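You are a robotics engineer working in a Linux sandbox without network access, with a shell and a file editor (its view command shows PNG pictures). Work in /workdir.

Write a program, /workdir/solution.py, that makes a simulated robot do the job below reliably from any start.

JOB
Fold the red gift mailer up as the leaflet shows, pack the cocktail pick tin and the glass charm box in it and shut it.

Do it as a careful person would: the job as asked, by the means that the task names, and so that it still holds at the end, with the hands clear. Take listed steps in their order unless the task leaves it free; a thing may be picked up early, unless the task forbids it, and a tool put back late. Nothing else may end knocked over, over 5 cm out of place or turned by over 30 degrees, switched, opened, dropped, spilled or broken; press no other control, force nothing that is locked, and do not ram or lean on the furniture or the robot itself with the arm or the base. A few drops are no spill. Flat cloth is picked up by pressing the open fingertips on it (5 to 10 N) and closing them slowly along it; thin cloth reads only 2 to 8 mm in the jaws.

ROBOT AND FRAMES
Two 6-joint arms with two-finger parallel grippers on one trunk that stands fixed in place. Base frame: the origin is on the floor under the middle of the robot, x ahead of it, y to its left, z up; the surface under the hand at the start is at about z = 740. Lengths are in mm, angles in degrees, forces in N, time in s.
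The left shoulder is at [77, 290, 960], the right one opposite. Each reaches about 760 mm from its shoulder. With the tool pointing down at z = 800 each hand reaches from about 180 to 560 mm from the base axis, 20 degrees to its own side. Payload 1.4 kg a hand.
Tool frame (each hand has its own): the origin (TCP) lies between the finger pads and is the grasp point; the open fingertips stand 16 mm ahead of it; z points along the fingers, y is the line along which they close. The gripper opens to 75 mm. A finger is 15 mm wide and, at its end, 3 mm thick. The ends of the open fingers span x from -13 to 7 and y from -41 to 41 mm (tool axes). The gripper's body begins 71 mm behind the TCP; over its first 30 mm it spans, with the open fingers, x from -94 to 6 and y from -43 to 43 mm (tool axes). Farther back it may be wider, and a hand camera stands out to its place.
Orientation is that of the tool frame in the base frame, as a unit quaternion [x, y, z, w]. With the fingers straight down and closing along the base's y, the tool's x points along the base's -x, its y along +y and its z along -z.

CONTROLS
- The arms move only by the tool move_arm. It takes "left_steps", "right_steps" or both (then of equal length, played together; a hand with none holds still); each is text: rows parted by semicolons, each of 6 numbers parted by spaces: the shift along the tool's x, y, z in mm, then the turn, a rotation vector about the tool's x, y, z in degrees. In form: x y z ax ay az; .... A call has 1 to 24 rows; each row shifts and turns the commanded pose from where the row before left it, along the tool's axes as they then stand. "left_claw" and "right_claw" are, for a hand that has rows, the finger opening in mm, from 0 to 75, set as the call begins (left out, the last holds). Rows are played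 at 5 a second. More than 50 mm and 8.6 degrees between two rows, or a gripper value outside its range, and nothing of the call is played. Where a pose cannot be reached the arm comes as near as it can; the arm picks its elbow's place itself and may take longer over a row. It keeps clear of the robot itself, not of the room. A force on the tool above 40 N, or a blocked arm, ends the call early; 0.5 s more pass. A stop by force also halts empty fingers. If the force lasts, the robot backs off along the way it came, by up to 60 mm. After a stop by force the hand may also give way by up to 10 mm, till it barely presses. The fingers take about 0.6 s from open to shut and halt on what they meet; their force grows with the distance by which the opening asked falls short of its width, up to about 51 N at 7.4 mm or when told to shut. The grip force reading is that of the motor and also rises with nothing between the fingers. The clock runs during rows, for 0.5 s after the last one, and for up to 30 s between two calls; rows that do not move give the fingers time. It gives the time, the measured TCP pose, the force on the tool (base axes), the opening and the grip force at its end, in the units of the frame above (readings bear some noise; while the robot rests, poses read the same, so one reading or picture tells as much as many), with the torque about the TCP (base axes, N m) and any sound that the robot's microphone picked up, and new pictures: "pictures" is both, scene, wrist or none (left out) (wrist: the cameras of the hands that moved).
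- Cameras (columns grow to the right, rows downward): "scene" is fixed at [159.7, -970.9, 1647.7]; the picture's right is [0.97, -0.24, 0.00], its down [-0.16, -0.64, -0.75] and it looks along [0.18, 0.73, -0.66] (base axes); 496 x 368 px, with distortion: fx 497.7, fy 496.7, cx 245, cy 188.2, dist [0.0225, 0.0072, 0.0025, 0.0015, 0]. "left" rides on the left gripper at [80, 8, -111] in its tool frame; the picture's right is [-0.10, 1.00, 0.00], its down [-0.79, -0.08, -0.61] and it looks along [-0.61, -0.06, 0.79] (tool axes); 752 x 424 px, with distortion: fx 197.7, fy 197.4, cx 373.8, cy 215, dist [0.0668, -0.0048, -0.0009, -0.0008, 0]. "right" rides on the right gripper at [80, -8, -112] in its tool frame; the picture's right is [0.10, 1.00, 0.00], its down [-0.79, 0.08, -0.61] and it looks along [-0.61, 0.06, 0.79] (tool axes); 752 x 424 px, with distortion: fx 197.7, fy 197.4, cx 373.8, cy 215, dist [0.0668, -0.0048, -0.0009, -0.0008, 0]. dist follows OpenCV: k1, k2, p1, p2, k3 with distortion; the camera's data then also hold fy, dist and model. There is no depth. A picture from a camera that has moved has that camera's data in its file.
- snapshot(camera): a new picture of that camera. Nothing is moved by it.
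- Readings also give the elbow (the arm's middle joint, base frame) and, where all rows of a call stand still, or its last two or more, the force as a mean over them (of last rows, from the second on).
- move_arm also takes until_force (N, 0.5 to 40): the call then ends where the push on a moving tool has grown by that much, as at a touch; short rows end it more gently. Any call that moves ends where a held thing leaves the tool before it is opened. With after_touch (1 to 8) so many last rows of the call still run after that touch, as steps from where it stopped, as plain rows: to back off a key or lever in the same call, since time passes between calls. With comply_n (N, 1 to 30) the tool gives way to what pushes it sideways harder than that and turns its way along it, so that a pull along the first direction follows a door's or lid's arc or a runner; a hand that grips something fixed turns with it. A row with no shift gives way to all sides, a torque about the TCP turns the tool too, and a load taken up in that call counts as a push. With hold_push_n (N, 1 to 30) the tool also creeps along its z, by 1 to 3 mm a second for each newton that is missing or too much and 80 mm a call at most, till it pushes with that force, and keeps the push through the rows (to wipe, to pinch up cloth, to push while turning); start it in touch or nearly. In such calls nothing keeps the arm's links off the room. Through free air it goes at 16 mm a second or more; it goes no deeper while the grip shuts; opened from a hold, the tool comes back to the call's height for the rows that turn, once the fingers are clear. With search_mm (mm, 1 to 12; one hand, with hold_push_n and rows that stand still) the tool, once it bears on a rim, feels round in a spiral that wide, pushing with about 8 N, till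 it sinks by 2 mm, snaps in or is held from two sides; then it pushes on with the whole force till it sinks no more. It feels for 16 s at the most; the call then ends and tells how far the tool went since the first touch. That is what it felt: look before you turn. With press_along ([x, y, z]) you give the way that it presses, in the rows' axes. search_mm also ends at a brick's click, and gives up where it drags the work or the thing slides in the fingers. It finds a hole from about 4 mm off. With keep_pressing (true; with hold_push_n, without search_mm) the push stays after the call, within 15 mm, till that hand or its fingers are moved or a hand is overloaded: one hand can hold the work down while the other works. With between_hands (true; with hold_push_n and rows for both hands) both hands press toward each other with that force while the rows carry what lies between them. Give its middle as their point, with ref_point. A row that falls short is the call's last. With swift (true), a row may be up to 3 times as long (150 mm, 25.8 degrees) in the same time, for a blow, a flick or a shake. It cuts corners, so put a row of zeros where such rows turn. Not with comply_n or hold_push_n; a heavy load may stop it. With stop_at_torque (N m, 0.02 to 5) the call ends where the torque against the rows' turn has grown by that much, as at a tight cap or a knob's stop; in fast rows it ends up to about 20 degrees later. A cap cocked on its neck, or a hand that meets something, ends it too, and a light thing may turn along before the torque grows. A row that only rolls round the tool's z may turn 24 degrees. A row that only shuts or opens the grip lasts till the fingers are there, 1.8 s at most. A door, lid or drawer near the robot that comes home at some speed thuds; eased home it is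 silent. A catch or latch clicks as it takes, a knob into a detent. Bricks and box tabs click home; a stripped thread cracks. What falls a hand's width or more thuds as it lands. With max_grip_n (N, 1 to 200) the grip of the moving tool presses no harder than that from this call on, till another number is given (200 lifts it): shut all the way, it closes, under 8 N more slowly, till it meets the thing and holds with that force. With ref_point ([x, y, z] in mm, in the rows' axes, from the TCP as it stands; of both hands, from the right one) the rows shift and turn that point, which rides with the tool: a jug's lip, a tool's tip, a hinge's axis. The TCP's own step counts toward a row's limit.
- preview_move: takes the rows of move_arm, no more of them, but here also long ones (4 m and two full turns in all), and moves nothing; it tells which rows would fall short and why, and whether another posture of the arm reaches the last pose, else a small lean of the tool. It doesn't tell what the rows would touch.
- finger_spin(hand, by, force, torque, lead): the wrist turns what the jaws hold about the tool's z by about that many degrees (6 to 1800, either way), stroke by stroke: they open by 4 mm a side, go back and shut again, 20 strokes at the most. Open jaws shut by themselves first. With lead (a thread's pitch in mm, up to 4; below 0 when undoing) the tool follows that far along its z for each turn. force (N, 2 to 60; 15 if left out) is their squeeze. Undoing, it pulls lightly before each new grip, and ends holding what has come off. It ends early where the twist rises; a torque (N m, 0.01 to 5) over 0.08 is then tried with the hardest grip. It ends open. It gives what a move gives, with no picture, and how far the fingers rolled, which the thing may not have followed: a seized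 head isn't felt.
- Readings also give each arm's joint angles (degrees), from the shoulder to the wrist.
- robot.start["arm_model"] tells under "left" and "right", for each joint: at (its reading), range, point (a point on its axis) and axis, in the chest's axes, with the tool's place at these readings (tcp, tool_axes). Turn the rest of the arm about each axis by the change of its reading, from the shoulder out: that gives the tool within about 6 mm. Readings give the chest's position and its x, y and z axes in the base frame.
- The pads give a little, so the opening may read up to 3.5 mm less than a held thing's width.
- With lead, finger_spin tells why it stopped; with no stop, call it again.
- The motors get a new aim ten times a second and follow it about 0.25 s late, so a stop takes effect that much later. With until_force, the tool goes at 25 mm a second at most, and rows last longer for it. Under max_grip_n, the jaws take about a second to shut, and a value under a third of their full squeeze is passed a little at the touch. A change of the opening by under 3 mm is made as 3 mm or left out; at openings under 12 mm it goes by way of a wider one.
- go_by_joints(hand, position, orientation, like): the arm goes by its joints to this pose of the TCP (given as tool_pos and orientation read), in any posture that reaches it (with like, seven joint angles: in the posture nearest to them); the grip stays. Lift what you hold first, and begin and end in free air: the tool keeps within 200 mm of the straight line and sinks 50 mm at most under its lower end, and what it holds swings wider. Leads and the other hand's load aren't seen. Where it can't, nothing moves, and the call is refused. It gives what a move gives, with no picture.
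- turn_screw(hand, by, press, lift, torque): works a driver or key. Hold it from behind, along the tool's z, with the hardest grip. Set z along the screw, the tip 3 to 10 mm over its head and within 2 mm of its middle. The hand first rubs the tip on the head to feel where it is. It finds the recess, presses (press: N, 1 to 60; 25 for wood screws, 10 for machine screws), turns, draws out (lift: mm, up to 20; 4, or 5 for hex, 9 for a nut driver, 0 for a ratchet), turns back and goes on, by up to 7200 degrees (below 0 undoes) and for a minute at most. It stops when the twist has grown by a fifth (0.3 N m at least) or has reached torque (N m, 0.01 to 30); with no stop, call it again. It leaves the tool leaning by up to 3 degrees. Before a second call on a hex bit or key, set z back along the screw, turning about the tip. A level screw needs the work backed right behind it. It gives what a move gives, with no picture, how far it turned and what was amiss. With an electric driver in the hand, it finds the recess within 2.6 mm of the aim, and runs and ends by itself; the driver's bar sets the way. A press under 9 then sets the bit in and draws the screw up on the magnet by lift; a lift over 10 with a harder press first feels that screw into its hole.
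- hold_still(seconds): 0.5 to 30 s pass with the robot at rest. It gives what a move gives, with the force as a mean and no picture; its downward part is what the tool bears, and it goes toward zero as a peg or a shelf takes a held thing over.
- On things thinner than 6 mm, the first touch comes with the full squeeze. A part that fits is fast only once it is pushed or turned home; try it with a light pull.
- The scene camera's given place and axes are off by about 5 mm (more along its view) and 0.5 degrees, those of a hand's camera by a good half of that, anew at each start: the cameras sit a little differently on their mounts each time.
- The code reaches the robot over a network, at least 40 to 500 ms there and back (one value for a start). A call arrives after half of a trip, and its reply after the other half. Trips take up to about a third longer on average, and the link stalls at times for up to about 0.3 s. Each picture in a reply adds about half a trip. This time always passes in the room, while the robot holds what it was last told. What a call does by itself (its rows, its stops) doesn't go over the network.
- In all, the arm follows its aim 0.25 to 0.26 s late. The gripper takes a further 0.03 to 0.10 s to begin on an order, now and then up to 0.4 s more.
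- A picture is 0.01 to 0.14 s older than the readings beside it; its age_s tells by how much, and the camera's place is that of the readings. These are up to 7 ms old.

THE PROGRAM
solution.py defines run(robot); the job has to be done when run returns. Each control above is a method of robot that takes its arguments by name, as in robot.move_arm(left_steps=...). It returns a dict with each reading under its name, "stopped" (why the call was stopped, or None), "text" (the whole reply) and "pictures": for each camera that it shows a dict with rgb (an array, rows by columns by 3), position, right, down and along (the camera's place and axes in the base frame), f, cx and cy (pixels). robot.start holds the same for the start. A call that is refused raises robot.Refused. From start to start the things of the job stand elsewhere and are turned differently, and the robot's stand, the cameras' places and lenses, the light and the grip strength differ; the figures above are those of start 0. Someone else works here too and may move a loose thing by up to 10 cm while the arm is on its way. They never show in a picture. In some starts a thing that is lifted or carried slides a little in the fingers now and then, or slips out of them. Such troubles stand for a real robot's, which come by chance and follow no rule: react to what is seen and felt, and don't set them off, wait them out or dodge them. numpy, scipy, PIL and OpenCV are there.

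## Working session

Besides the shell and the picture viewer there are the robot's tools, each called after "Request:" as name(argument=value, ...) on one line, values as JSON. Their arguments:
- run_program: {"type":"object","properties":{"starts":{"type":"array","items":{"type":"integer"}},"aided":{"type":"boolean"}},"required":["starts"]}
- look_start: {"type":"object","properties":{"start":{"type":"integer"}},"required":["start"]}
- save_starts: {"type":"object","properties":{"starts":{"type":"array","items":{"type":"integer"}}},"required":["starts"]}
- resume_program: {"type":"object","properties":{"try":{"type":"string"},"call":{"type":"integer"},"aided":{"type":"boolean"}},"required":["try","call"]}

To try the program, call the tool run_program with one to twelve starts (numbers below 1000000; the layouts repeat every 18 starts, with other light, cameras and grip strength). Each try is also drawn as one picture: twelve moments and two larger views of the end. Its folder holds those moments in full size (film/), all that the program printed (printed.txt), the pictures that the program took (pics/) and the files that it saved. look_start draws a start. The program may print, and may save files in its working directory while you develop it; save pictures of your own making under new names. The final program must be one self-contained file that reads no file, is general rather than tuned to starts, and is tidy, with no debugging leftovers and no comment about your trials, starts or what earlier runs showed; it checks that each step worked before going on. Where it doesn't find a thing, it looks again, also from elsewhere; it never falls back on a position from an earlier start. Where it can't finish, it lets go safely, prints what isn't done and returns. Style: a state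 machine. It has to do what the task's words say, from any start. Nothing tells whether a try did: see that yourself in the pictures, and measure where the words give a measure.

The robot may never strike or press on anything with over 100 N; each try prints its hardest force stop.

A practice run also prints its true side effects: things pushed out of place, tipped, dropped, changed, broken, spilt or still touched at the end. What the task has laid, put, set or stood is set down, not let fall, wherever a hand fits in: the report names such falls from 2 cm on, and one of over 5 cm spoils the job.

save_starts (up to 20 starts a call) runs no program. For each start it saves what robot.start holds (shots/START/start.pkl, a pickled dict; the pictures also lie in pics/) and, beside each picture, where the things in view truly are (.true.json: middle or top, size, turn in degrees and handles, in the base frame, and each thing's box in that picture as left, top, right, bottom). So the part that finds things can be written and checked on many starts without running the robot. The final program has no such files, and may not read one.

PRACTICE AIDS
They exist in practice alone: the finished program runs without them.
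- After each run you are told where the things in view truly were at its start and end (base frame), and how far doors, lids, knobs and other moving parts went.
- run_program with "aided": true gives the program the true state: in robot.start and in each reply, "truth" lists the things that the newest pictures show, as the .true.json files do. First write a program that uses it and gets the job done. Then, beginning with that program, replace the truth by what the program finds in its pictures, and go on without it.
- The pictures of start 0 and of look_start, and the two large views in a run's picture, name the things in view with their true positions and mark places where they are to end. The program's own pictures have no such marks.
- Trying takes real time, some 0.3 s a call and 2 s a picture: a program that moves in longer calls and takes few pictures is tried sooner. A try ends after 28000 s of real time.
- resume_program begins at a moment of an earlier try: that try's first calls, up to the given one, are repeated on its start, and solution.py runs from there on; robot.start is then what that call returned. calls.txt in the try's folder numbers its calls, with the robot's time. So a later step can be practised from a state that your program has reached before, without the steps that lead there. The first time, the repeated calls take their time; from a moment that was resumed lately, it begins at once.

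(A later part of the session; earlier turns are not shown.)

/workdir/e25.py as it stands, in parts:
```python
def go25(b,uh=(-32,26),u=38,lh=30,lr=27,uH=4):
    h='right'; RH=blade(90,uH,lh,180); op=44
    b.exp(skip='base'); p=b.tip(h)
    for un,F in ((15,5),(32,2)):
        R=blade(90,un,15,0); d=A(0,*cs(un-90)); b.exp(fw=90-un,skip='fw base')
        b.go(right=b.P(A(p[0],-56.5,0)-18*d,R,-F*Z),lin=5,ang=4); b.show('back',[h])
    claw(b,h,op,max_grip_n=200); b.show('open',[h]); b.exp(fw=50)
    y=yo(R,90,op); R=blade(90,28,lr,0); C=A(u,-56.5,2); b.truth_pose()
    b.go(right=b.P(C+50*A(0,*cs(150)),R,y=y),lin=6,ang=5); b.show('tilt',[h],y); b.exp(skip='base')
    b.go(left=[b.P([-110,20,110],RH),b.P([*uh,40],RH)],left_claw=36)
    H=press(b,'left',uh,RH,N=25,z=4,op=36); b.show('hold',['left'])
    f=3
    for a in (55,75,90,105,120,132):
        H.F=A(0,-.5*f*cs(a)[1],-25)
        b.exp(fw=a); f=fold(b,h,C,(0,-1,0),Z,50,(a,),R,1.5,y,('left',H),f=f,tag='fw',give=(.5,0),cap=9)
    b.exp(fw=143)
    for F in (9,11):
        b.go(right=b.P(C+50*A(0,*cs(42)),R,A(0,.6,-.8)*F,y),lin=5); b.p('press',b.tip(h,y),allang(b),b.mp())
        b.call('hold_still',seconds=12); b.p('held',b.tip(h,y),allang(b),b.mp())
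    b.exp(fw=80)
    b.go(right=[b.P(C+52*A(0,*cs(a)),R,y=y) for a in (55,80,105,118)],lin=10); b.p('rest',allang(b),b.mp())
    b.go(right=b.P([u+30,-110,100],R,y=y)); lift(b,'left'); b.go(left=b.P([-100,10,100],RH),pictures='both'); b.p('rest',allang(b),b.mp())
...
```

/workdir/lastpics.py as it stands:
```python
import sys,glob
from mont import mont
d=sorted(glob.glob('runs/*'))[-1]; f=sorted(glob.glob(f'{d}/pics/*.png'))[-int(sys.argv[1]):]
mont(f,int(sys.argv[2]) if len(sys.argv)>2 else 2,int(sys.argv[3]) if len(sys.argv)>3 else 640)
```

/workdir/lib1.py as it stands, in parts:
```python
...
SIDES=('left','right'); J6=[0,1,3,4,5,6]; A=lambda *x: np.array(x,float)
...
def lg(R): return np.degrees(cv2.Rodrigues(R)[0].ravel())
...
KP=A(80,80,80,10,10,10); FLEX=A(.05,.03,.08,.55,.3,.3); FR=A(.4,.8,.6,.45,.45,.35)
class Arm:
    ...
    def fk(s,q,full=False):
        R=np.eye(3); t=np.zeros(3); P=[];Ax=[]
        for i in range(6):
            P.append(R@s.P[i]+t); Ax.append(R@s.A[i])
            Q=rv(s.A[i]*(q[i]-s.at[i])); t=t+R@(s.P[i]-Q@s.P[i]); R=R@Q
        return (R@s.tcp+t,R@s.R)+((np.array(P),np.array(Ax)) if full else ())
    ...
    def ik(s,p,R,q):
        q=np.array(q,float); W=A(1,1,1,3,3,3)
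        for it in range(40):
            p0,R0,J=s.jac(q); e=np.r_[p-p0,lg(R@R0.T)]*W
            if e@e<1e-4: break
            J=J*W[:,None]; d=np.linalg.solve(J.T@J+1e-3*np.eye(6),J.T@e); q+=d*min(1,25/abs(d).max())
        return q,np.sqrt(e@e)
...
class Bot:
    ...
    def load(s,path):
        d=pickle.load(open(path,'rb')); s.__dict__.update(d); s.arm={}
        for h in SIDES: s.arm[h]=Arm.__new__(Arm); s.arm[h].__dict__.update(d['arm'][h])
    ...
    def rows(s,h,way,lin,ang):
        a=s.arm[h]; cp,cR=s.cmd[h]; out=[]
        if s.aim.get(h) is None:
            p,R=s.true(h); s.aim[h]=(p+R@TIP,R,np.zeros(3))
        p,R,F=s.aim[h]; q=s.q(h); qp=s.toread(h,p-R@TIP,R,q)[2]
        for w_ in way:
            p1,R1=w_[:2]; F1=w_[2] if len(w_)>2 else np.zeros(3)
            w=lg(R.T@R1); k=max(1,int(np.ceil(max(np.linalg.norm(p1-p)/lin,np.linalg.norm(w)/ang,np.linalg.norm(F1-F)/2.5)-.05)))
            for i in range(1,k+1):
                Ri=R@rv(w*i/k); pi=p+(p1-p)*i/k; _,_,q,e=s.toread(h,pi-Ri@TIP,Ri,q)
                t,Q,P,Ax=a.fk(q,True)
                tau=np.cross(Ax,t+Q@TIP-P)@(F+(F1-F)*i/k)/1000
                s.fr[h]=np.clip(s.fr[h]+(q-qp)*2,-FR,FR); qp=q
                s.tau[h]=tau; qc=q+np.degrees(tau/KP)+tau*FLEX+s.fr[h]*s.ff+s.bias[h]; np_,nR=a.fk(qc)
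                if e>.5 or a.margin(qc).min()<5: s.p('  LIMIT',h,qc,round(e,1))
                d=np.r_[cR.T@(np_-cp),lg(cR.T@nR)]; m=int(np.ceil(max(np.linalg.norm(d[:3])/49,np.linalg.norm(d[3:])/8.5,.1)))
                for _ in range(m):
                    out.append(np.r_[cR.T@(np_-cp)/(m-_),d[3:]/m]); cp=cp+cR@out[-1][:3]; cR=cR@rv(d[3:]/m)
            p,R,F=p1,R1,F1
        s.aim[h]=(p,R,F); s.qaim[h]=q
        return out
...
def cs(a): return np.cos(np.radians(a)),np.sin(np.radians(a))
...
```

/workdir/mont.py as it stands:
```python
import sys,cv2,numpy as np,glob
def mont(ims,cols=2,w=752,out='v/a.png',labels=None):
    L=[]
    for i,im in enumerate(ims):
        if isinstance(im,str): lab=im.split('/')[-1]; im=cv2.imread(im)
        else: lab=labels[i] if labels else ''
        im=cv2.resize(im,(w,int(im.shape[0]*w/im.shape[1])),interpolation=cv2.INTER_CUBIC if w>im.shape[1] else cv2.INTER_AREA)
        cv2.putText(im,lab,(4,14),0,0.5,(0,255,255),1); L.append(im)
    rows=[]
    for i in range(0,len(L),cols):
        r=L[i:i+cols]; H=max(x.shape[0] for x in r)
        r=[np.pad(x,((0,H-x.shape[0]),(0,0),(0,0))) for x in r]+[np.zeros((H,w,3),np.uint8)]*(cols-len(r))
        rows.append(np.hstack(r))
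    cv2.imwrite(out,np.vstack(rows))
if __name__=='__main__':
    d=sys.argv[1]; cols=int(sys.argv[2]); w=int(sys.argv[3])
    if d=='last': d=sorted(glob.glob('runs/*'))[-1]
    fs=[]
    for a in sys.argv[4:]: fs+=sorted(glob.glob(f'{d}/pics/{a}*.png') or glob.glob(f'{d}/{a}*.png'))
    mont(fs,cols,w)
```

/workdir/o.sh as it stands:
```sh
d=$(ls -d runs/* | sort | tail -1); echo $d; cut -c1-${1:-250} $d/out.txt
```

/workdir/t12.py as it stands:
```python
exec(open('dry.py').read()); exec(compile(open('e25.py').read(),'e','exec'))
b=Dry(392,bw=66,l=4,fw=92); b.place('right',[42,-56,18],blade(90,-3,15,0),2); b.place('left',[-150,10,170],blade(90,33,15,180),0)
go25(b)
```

```bash
cd /workdir && cat > t11.py <<'E'
exec(open('plan.py').read())
import glob
for f in sorted(glob.glob('runs/0[234]*/log.pkl')):
    L=pickle.load(open(f,'rb')); best=np.zeros(8); bl=''
    for i,r in enumerate(L):
        if 'blocked (hand' in r.get('text',''): bl=' BLOCKED'
        if 'cmd' not in r: continue
        for h in SIDES:
            p,R=r['cmd'][h]; Q=Rot.from_quat(r[h+'_orientation']).as_matrix(); d=np.linalg.norm(p-r[h+'_tool_pos']); a=np.linalg.norm(lg(R.T@Q))
            q=np.array(r[h+'_joint angles'])[J6]; qc=ARM[h].ik(p,R,q)[0]; q=ARM[h].ik(np.array(r[h+'_tool_pos']),Q,q)[0]
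            best=np.maximum(best,np.r_[d,a,abs(qc-q)])
            if f[5:8]=='047' and h=='left' and d>60: print('   ',np.r_[d,a,qc-q],r['left_ft_force'],r['left_moment'])
    if best[0]>70: print(f[5:8],best,bl)
E
python3 t11.py
```

```text
022 [73.6 12.5  0.8  4.8  2.9  2.7  7.5  1.8] 
024 [73.7 12.8  1.   5.   3.   7.   7.5  2. ] 
025 [79.7 13.6  1.5  5.   3.8  8.5  2.6  1.4] 
026 [70.4 12.8  1.9  4.3  7.4  6.2  5.9  1.8] 
027 [74.7 12.4  2.4  5.3  4.3  5.9  6.2  1.7] 
028 [112.4  22.9   1.8   5.    3.8  12.    9.1   1.6] 
029 [138.4  25.9   2.2   7.9   7.8  11.3   8.2   2.4] 
030 [136.9  26.2   2.3   6.8   5.5  13.3   7.3   2.7] 
031 [136.4  26.1   1.9   6.6   5.4  13.3   6.9   1.7] 
032 [136.3  26.1   1.1   6.7   5.2  13.2   6.9   1.3] 
033 [135.7  26.1   1.1   6.6   5.1  13.2  10.    2.2] 
036 [110.8  21.    1.5   7.6   3.9   7.2  16.    3.3] 
037 [109.1  20.9   1.8   7.8   4.1   9.4  16.2   3.2] 
038 [92.5 19.3  1.1  3.4  3.8 11.9  3.1  2. ]  BLOCKED
039 [121.1  21.1   2.1   8.8   4.9  13.2  14.2   3.1] 
040 [96.9 16.2  1.6  8.4  4.2  4.8  4.5  1.8] 
041 [107.4  17.6   1.    8.4   4.5   4.7   4.8   1.3] 
046 [77.8 13.9  1.3  5.9  2.6  6.1  3.9  1.6] 
    [115.1  20.5  -0.    7.7   3.7   8.8   4.7  -0.7] [6.6, -1.5, 22.4] [-0.14, 0.31, -0.08]
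    [123.9  23.3  -0.2   8.1   3.2  12.1   3.7  -0.8] [3.3, -2.0, 21.5] [-0.12, 0.11, 0.13]
    [122.7  23.   -0.3   8.    3.2  11.9   3.4  -0.8] [2.4, -1.1, 21.3] [-0.2, 0.14, -0.01]
    [125.5  23.6  -0.2   8.    3.4  12.2   3.2  -0.6] [4.0, -2.7, 21.0] [-0.03, 0.2, 0.07]
    [132.3  25.4   0.    8.2   3.6  13.6   2.7  -0.4] [6.4, -2.4, 20.5] [-0.11, 0.2, 0.02]
047 [132.3  25.4   1.    8.2   3.7  13.6   4.7   1.2]  BLOCKED
```

```bash
cd /workdir && python3 - <<'E'
s=open('lib1.py').read()
s=s.replace("""                s.fr[h]=np.clip(""","""                t1,Q1=a.fk(q+np.degrees(tau/KP)); sc=min(1,118/(np.linalg.norm(t1-t)+1e-6),22.5/(np.linalg.norm(lg(Q.T@Q1))+1e-6)); tau=tau*sc
                s.fr[h]=np.clip(""")
open('lib1.py','w').write(s)
s=open('e25.py').read()
s=s.replace("H.F=A(0,-.5*f*cs(a)[1],-25)","H.F=A(0,-.3*f*cs(a)[1],-25)").replace('uH=4','uH=2').replace('lh=30','lh=28')
open('e25.py','w').write(s)
E
python3 t12.py | grep -v 'rF:fw=-[0-9]@[0-9/]*$' | head -5; cat lib1.py st.py e25.py > solution.py
```

```text
(no output)
```

Request:
resume_program(try="runs/045_start10", call=110, aided=true)

```text
start 10: the program ran to its end; ended at 249 s after 23 calls; force stops 0; side effects: none; picture: runs/048_start10/film.png
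truly, at the start (base frame, mm): red gift mailer middle [364.0, 6.0, 741.0], turned -83.0 degrees; cocktail pick tin middle [413.0, 258.0, 749.0], turned -40.0 degrees; red gift mailer inside top [368.0, 6.0, 743.0], turned -83.0 degrees; glass charm box middle [423.0, -311.0, 750.0], turned -116.0 degrees; red gift mailer left wall top middle [344.0, 165.0, 741.0], turned to 0.0 degrees (shut 90.0, open 0.0); red gift mailer left inner wall middle [340.0, 199.0, 741.0], turned to 0.0 degrees (shut 90.0, open 0.0); red gift mailer right front ear middle [293.0, -119.0, 741.0], turned to -0.0 degrees (shut 90.0, open 0.0); red gift mailer left outer wall middle [349.0, 130.0, 741.0], turned to -0.0 degrees (shut 90.0, open 0.0); red gift mailer right outer wall middle [380.0, -118.0, 741.0], turned to -0.0 degrees (shut 90.0, open 0.0); red gift mailer right wall top middle [384.0, -153.0, 741.0], turned to 0.0 degrees (shut 90.0, open 0.0); red gift mailer right inner wall middle [389.0, -187.0, 741.0], turned to 0.0 degrees (shut 90.0, open 0.0); red gift mailer left back ear middle [436.0, 131.0, 741.0], turned to 0.0 degrees (shut 90.0, open 0.0); red gift mailer left front ear middle [264.0, 109.0, 741.0], turned to -0.0 degrees (shut 90.0, open 0.0); red gift mailer front wall middle [277.0, -5.0, 741.0], turned to 0.0 degrees (shut 90.0, open 0.0); red gift mailer right back ear middle [465.0, -97.0, 741.0], turned to 0.0 degrees (shut 90.0, open 0.0); red gift mailer left lid wing middle [525.0, 132.0, 741.0], turned to 0.0 degrees (shut 90.0, open 0.0)
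truly, at the end (base frame, mm): red gift mailer middle [396.0, 9.0, 741.0], turned -85.0 degrees; cocktail pick tin middle [421.0, 268.0, 749.0], turned -29.0 degrees; red gift mailer inside top [400.0, 10.0, 743.0], turned -85.0 degrees; glass charm box middle [423.0, -311.0, 750.0], turned -116.0 degrees; red gift mailer left lid wing middle [486.0, 122.0, 852.0], turned to 4.5 degrees (shut 90.0, open 0.0); red gift mailer left back ear middle [455.0, 130.0, 769.0], turned to -0.9 degrees (shut 90.0, open 0.0); red gift mailer right front ear middle [341.0, -111.0, 770.0], turned to 0.0 degrees (shut 90.0, open 0.0); red gift mailer left front ear middle [322.0, 119.0, 771.0], turned to 0.7 degrees (shut 90.0, open 0.0); red gift mailer left outer wall middle [386.0, 134.0, 742.0], turned to 0.1 degrees (shut 90.0, open 0.0); red gift mailer front wall middle [331.0, 4.0, 771.0], turned to 73.6 degrees (shut 90.0, open 0.0); red gift mailer left wall top middle [383.0, 169.0, 742.0], turned to 0.2 degrees (shut 90.0, open 0.0); red gift mailer lid middle [496.0, 18.0, 851.0], turned to 3.4 degrees (shut 90.0, open 0.0); red gift mailer back wall middle [465.0, 15.0, 771.0], turned to 66.8 degrees (shut 90.0, open 0.0); red gift mailer left inner wall middle [380.0, 203.0, 742.0], turned to 0.1 degrees (shut 90.0, open 0.0); red gift mailer right outer wall middle [407.0, -115.0, 742.0], turned to 0.2 degrees (shut 90.0, open 0.0); red gift mailer tuck flap middle [524.0, 20.0, 929.0], turned to -0.8 degrees (shut 90.0, open 0.0)
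truly, parts that move: red gift mailer left wall top turns from 90 (shut) to 0 (open) degrees: 0 at the start, 0 to 0.2 on the way, 0.2 at the end; red gift mailer left inner wall turns from 90 (shut) to 0 (open) degrees: 0 at the start, 0 to 0.1 on the way, 0.1 at the end; red gift mailer right front ear turns from 90 (shut) to 0 (open) degrees: -0 at the start, -0 to -0 on the way, 0 at the end; red gift mailer left outer wall turns from 90 (shut) to 0 (open) degrees: -0 at the start, -0 to 0.1 on the way, 0.1 at the end; red gift mailer right outer wall turns from 90 (shut) to 0 (open) degrees: -0 at the start, -0 to 0.6 on the way, 0.2 at the end; red gift mailer right wall top turns from 90 (shut) to 0 (open) degrees: 0 at the start, 0 to 0.3 on the way, 0.2 at the end; red gift mailer right inner wall turns from 90 (shut) to 0 (open) degrees: 0 at the start, 0 to 0 on the way, 0 at the end; red gift mailer left back ear turns from 90 (shut) to 0 (open) degrees: 0 at the start, -1 to 0 on the way, -0.9 at the end
```

```bash
cd /workdir && sh o.sh; python3 lastpics.py 3
```

```text
runs/048_start10
114 back | r [ 41.7 -62.6  18.4] e[-1.5 -1.5  1. ] F[ 0.6  0.1 -2.6] | bw=66 fw=75 lbe=-1 lfe=0 llw=4 rbe=-1 row=0 M(0 0 1 -90 0)
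115 back | r [ 41.6 -67.4  17. ] e[-1.6 -1.3  1.7] F[-0.1  0.9 -1.6] | bw=66 fw=58 lbe=-1 lfe=0 llw=4 rbe=-1 row=0 M(0 0 1 -90 0)
116 open | r [ 41.8 -64.7  18.9] e[-1.4  1.4  3.6] F[-0.3  0.5 -2. ] | bw=66 fw=45 lbe=-1 lfe=0 llw=4 rbe=-1 row=0 M(0 0 1 -90 0)
117 tilt | r [ 36.4 -97.3  30.8] e[-1.5  2.4  3.9] F[-0.8  0.7 -0.6] | bw=66 fw=45 lbe=-1 lfe=0 llw=4 rbe=-1 row=0 M(0 0 1 -90 0)
121 hold | l [-38.1  17.5   6.6] e[-1.5 -0.   0.8] F[ -0.8  -0.8 -23.4] | bw=66 fw=45 lbe=-1 lfe=0 llw=4 l=3 row=0 M(0 0 1 -90 0)
122 fw 55: 65 r-0.8 x-1.1 f2.2 bw=66 fw=68 lbe=-1 lfe=0 llw=4 l=3 row=0 M(0 0 1 y0 t0)
123 fw 75: 72 r-0.2 x-1.8 f2.8 bw=66 fw=75 lbe=-1 lfe=0 llw=4 l=3 rbe=-1 row=0 M(0 0 1 y0 t0)
124 fw 90: 85 r-3.3 x-1.8 f4.5 bw=66 fw=90 lbe=-1 lfe=0 llw=4 l=3 rbe=-1 row=0 M(0 0 1 y0 t0)
125 fw 105: 103 r-5.3 x-1.9 f5.6 bw=66 fw=110 lbe=-1 lfe=0 llw=4 l=3 rbe=-1 row=0 M(0 0 1 y0 t0)
126 fw 120: 113 r-6.0 x-1.5 f9.0 bw=66 fw=119 lbe=-1 lfe=0 llw=4 l=3 rbe=-1 row=0 M(0 0 1 y0 t0)
127 fw 132: 124 r-3.3 x-0.1 f9.0 bw=66 fw=123 lbe=-1 lfe=0 llw=4 l=3 rbe=-1 M(-3 3 1 y4 t0)
press [ 37.9 -29.7  40.9] fw=124 bw=66 l=3 llw=5 rlw=1? M(-3 4 1 y4 t0)
held [ 37.5 -28.9  40.7] fw=124 bw=66 l=3 llw=4 rlw=1? M(-4 4 1 y4 t0)
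press [ 37.6 -28.8  40.8] fw=124 bw=66 l=3 llw=4 rlw=1? M(-4 4 1 y4 t0)
held [ 37.4 -28.1  40.6] fw=125 bw=66 l=3 llw=4 rlw=1? M(-4 5 1 y5 t0)
rest fw=74 bw=66 l=3 llw=4 rlw=1? M(-4 5 1 y5 t0)
rest fw=74 bw=67 l=3 llw=4 rlw=1? M(-5 2 1 y5 t0)
calls 135
```

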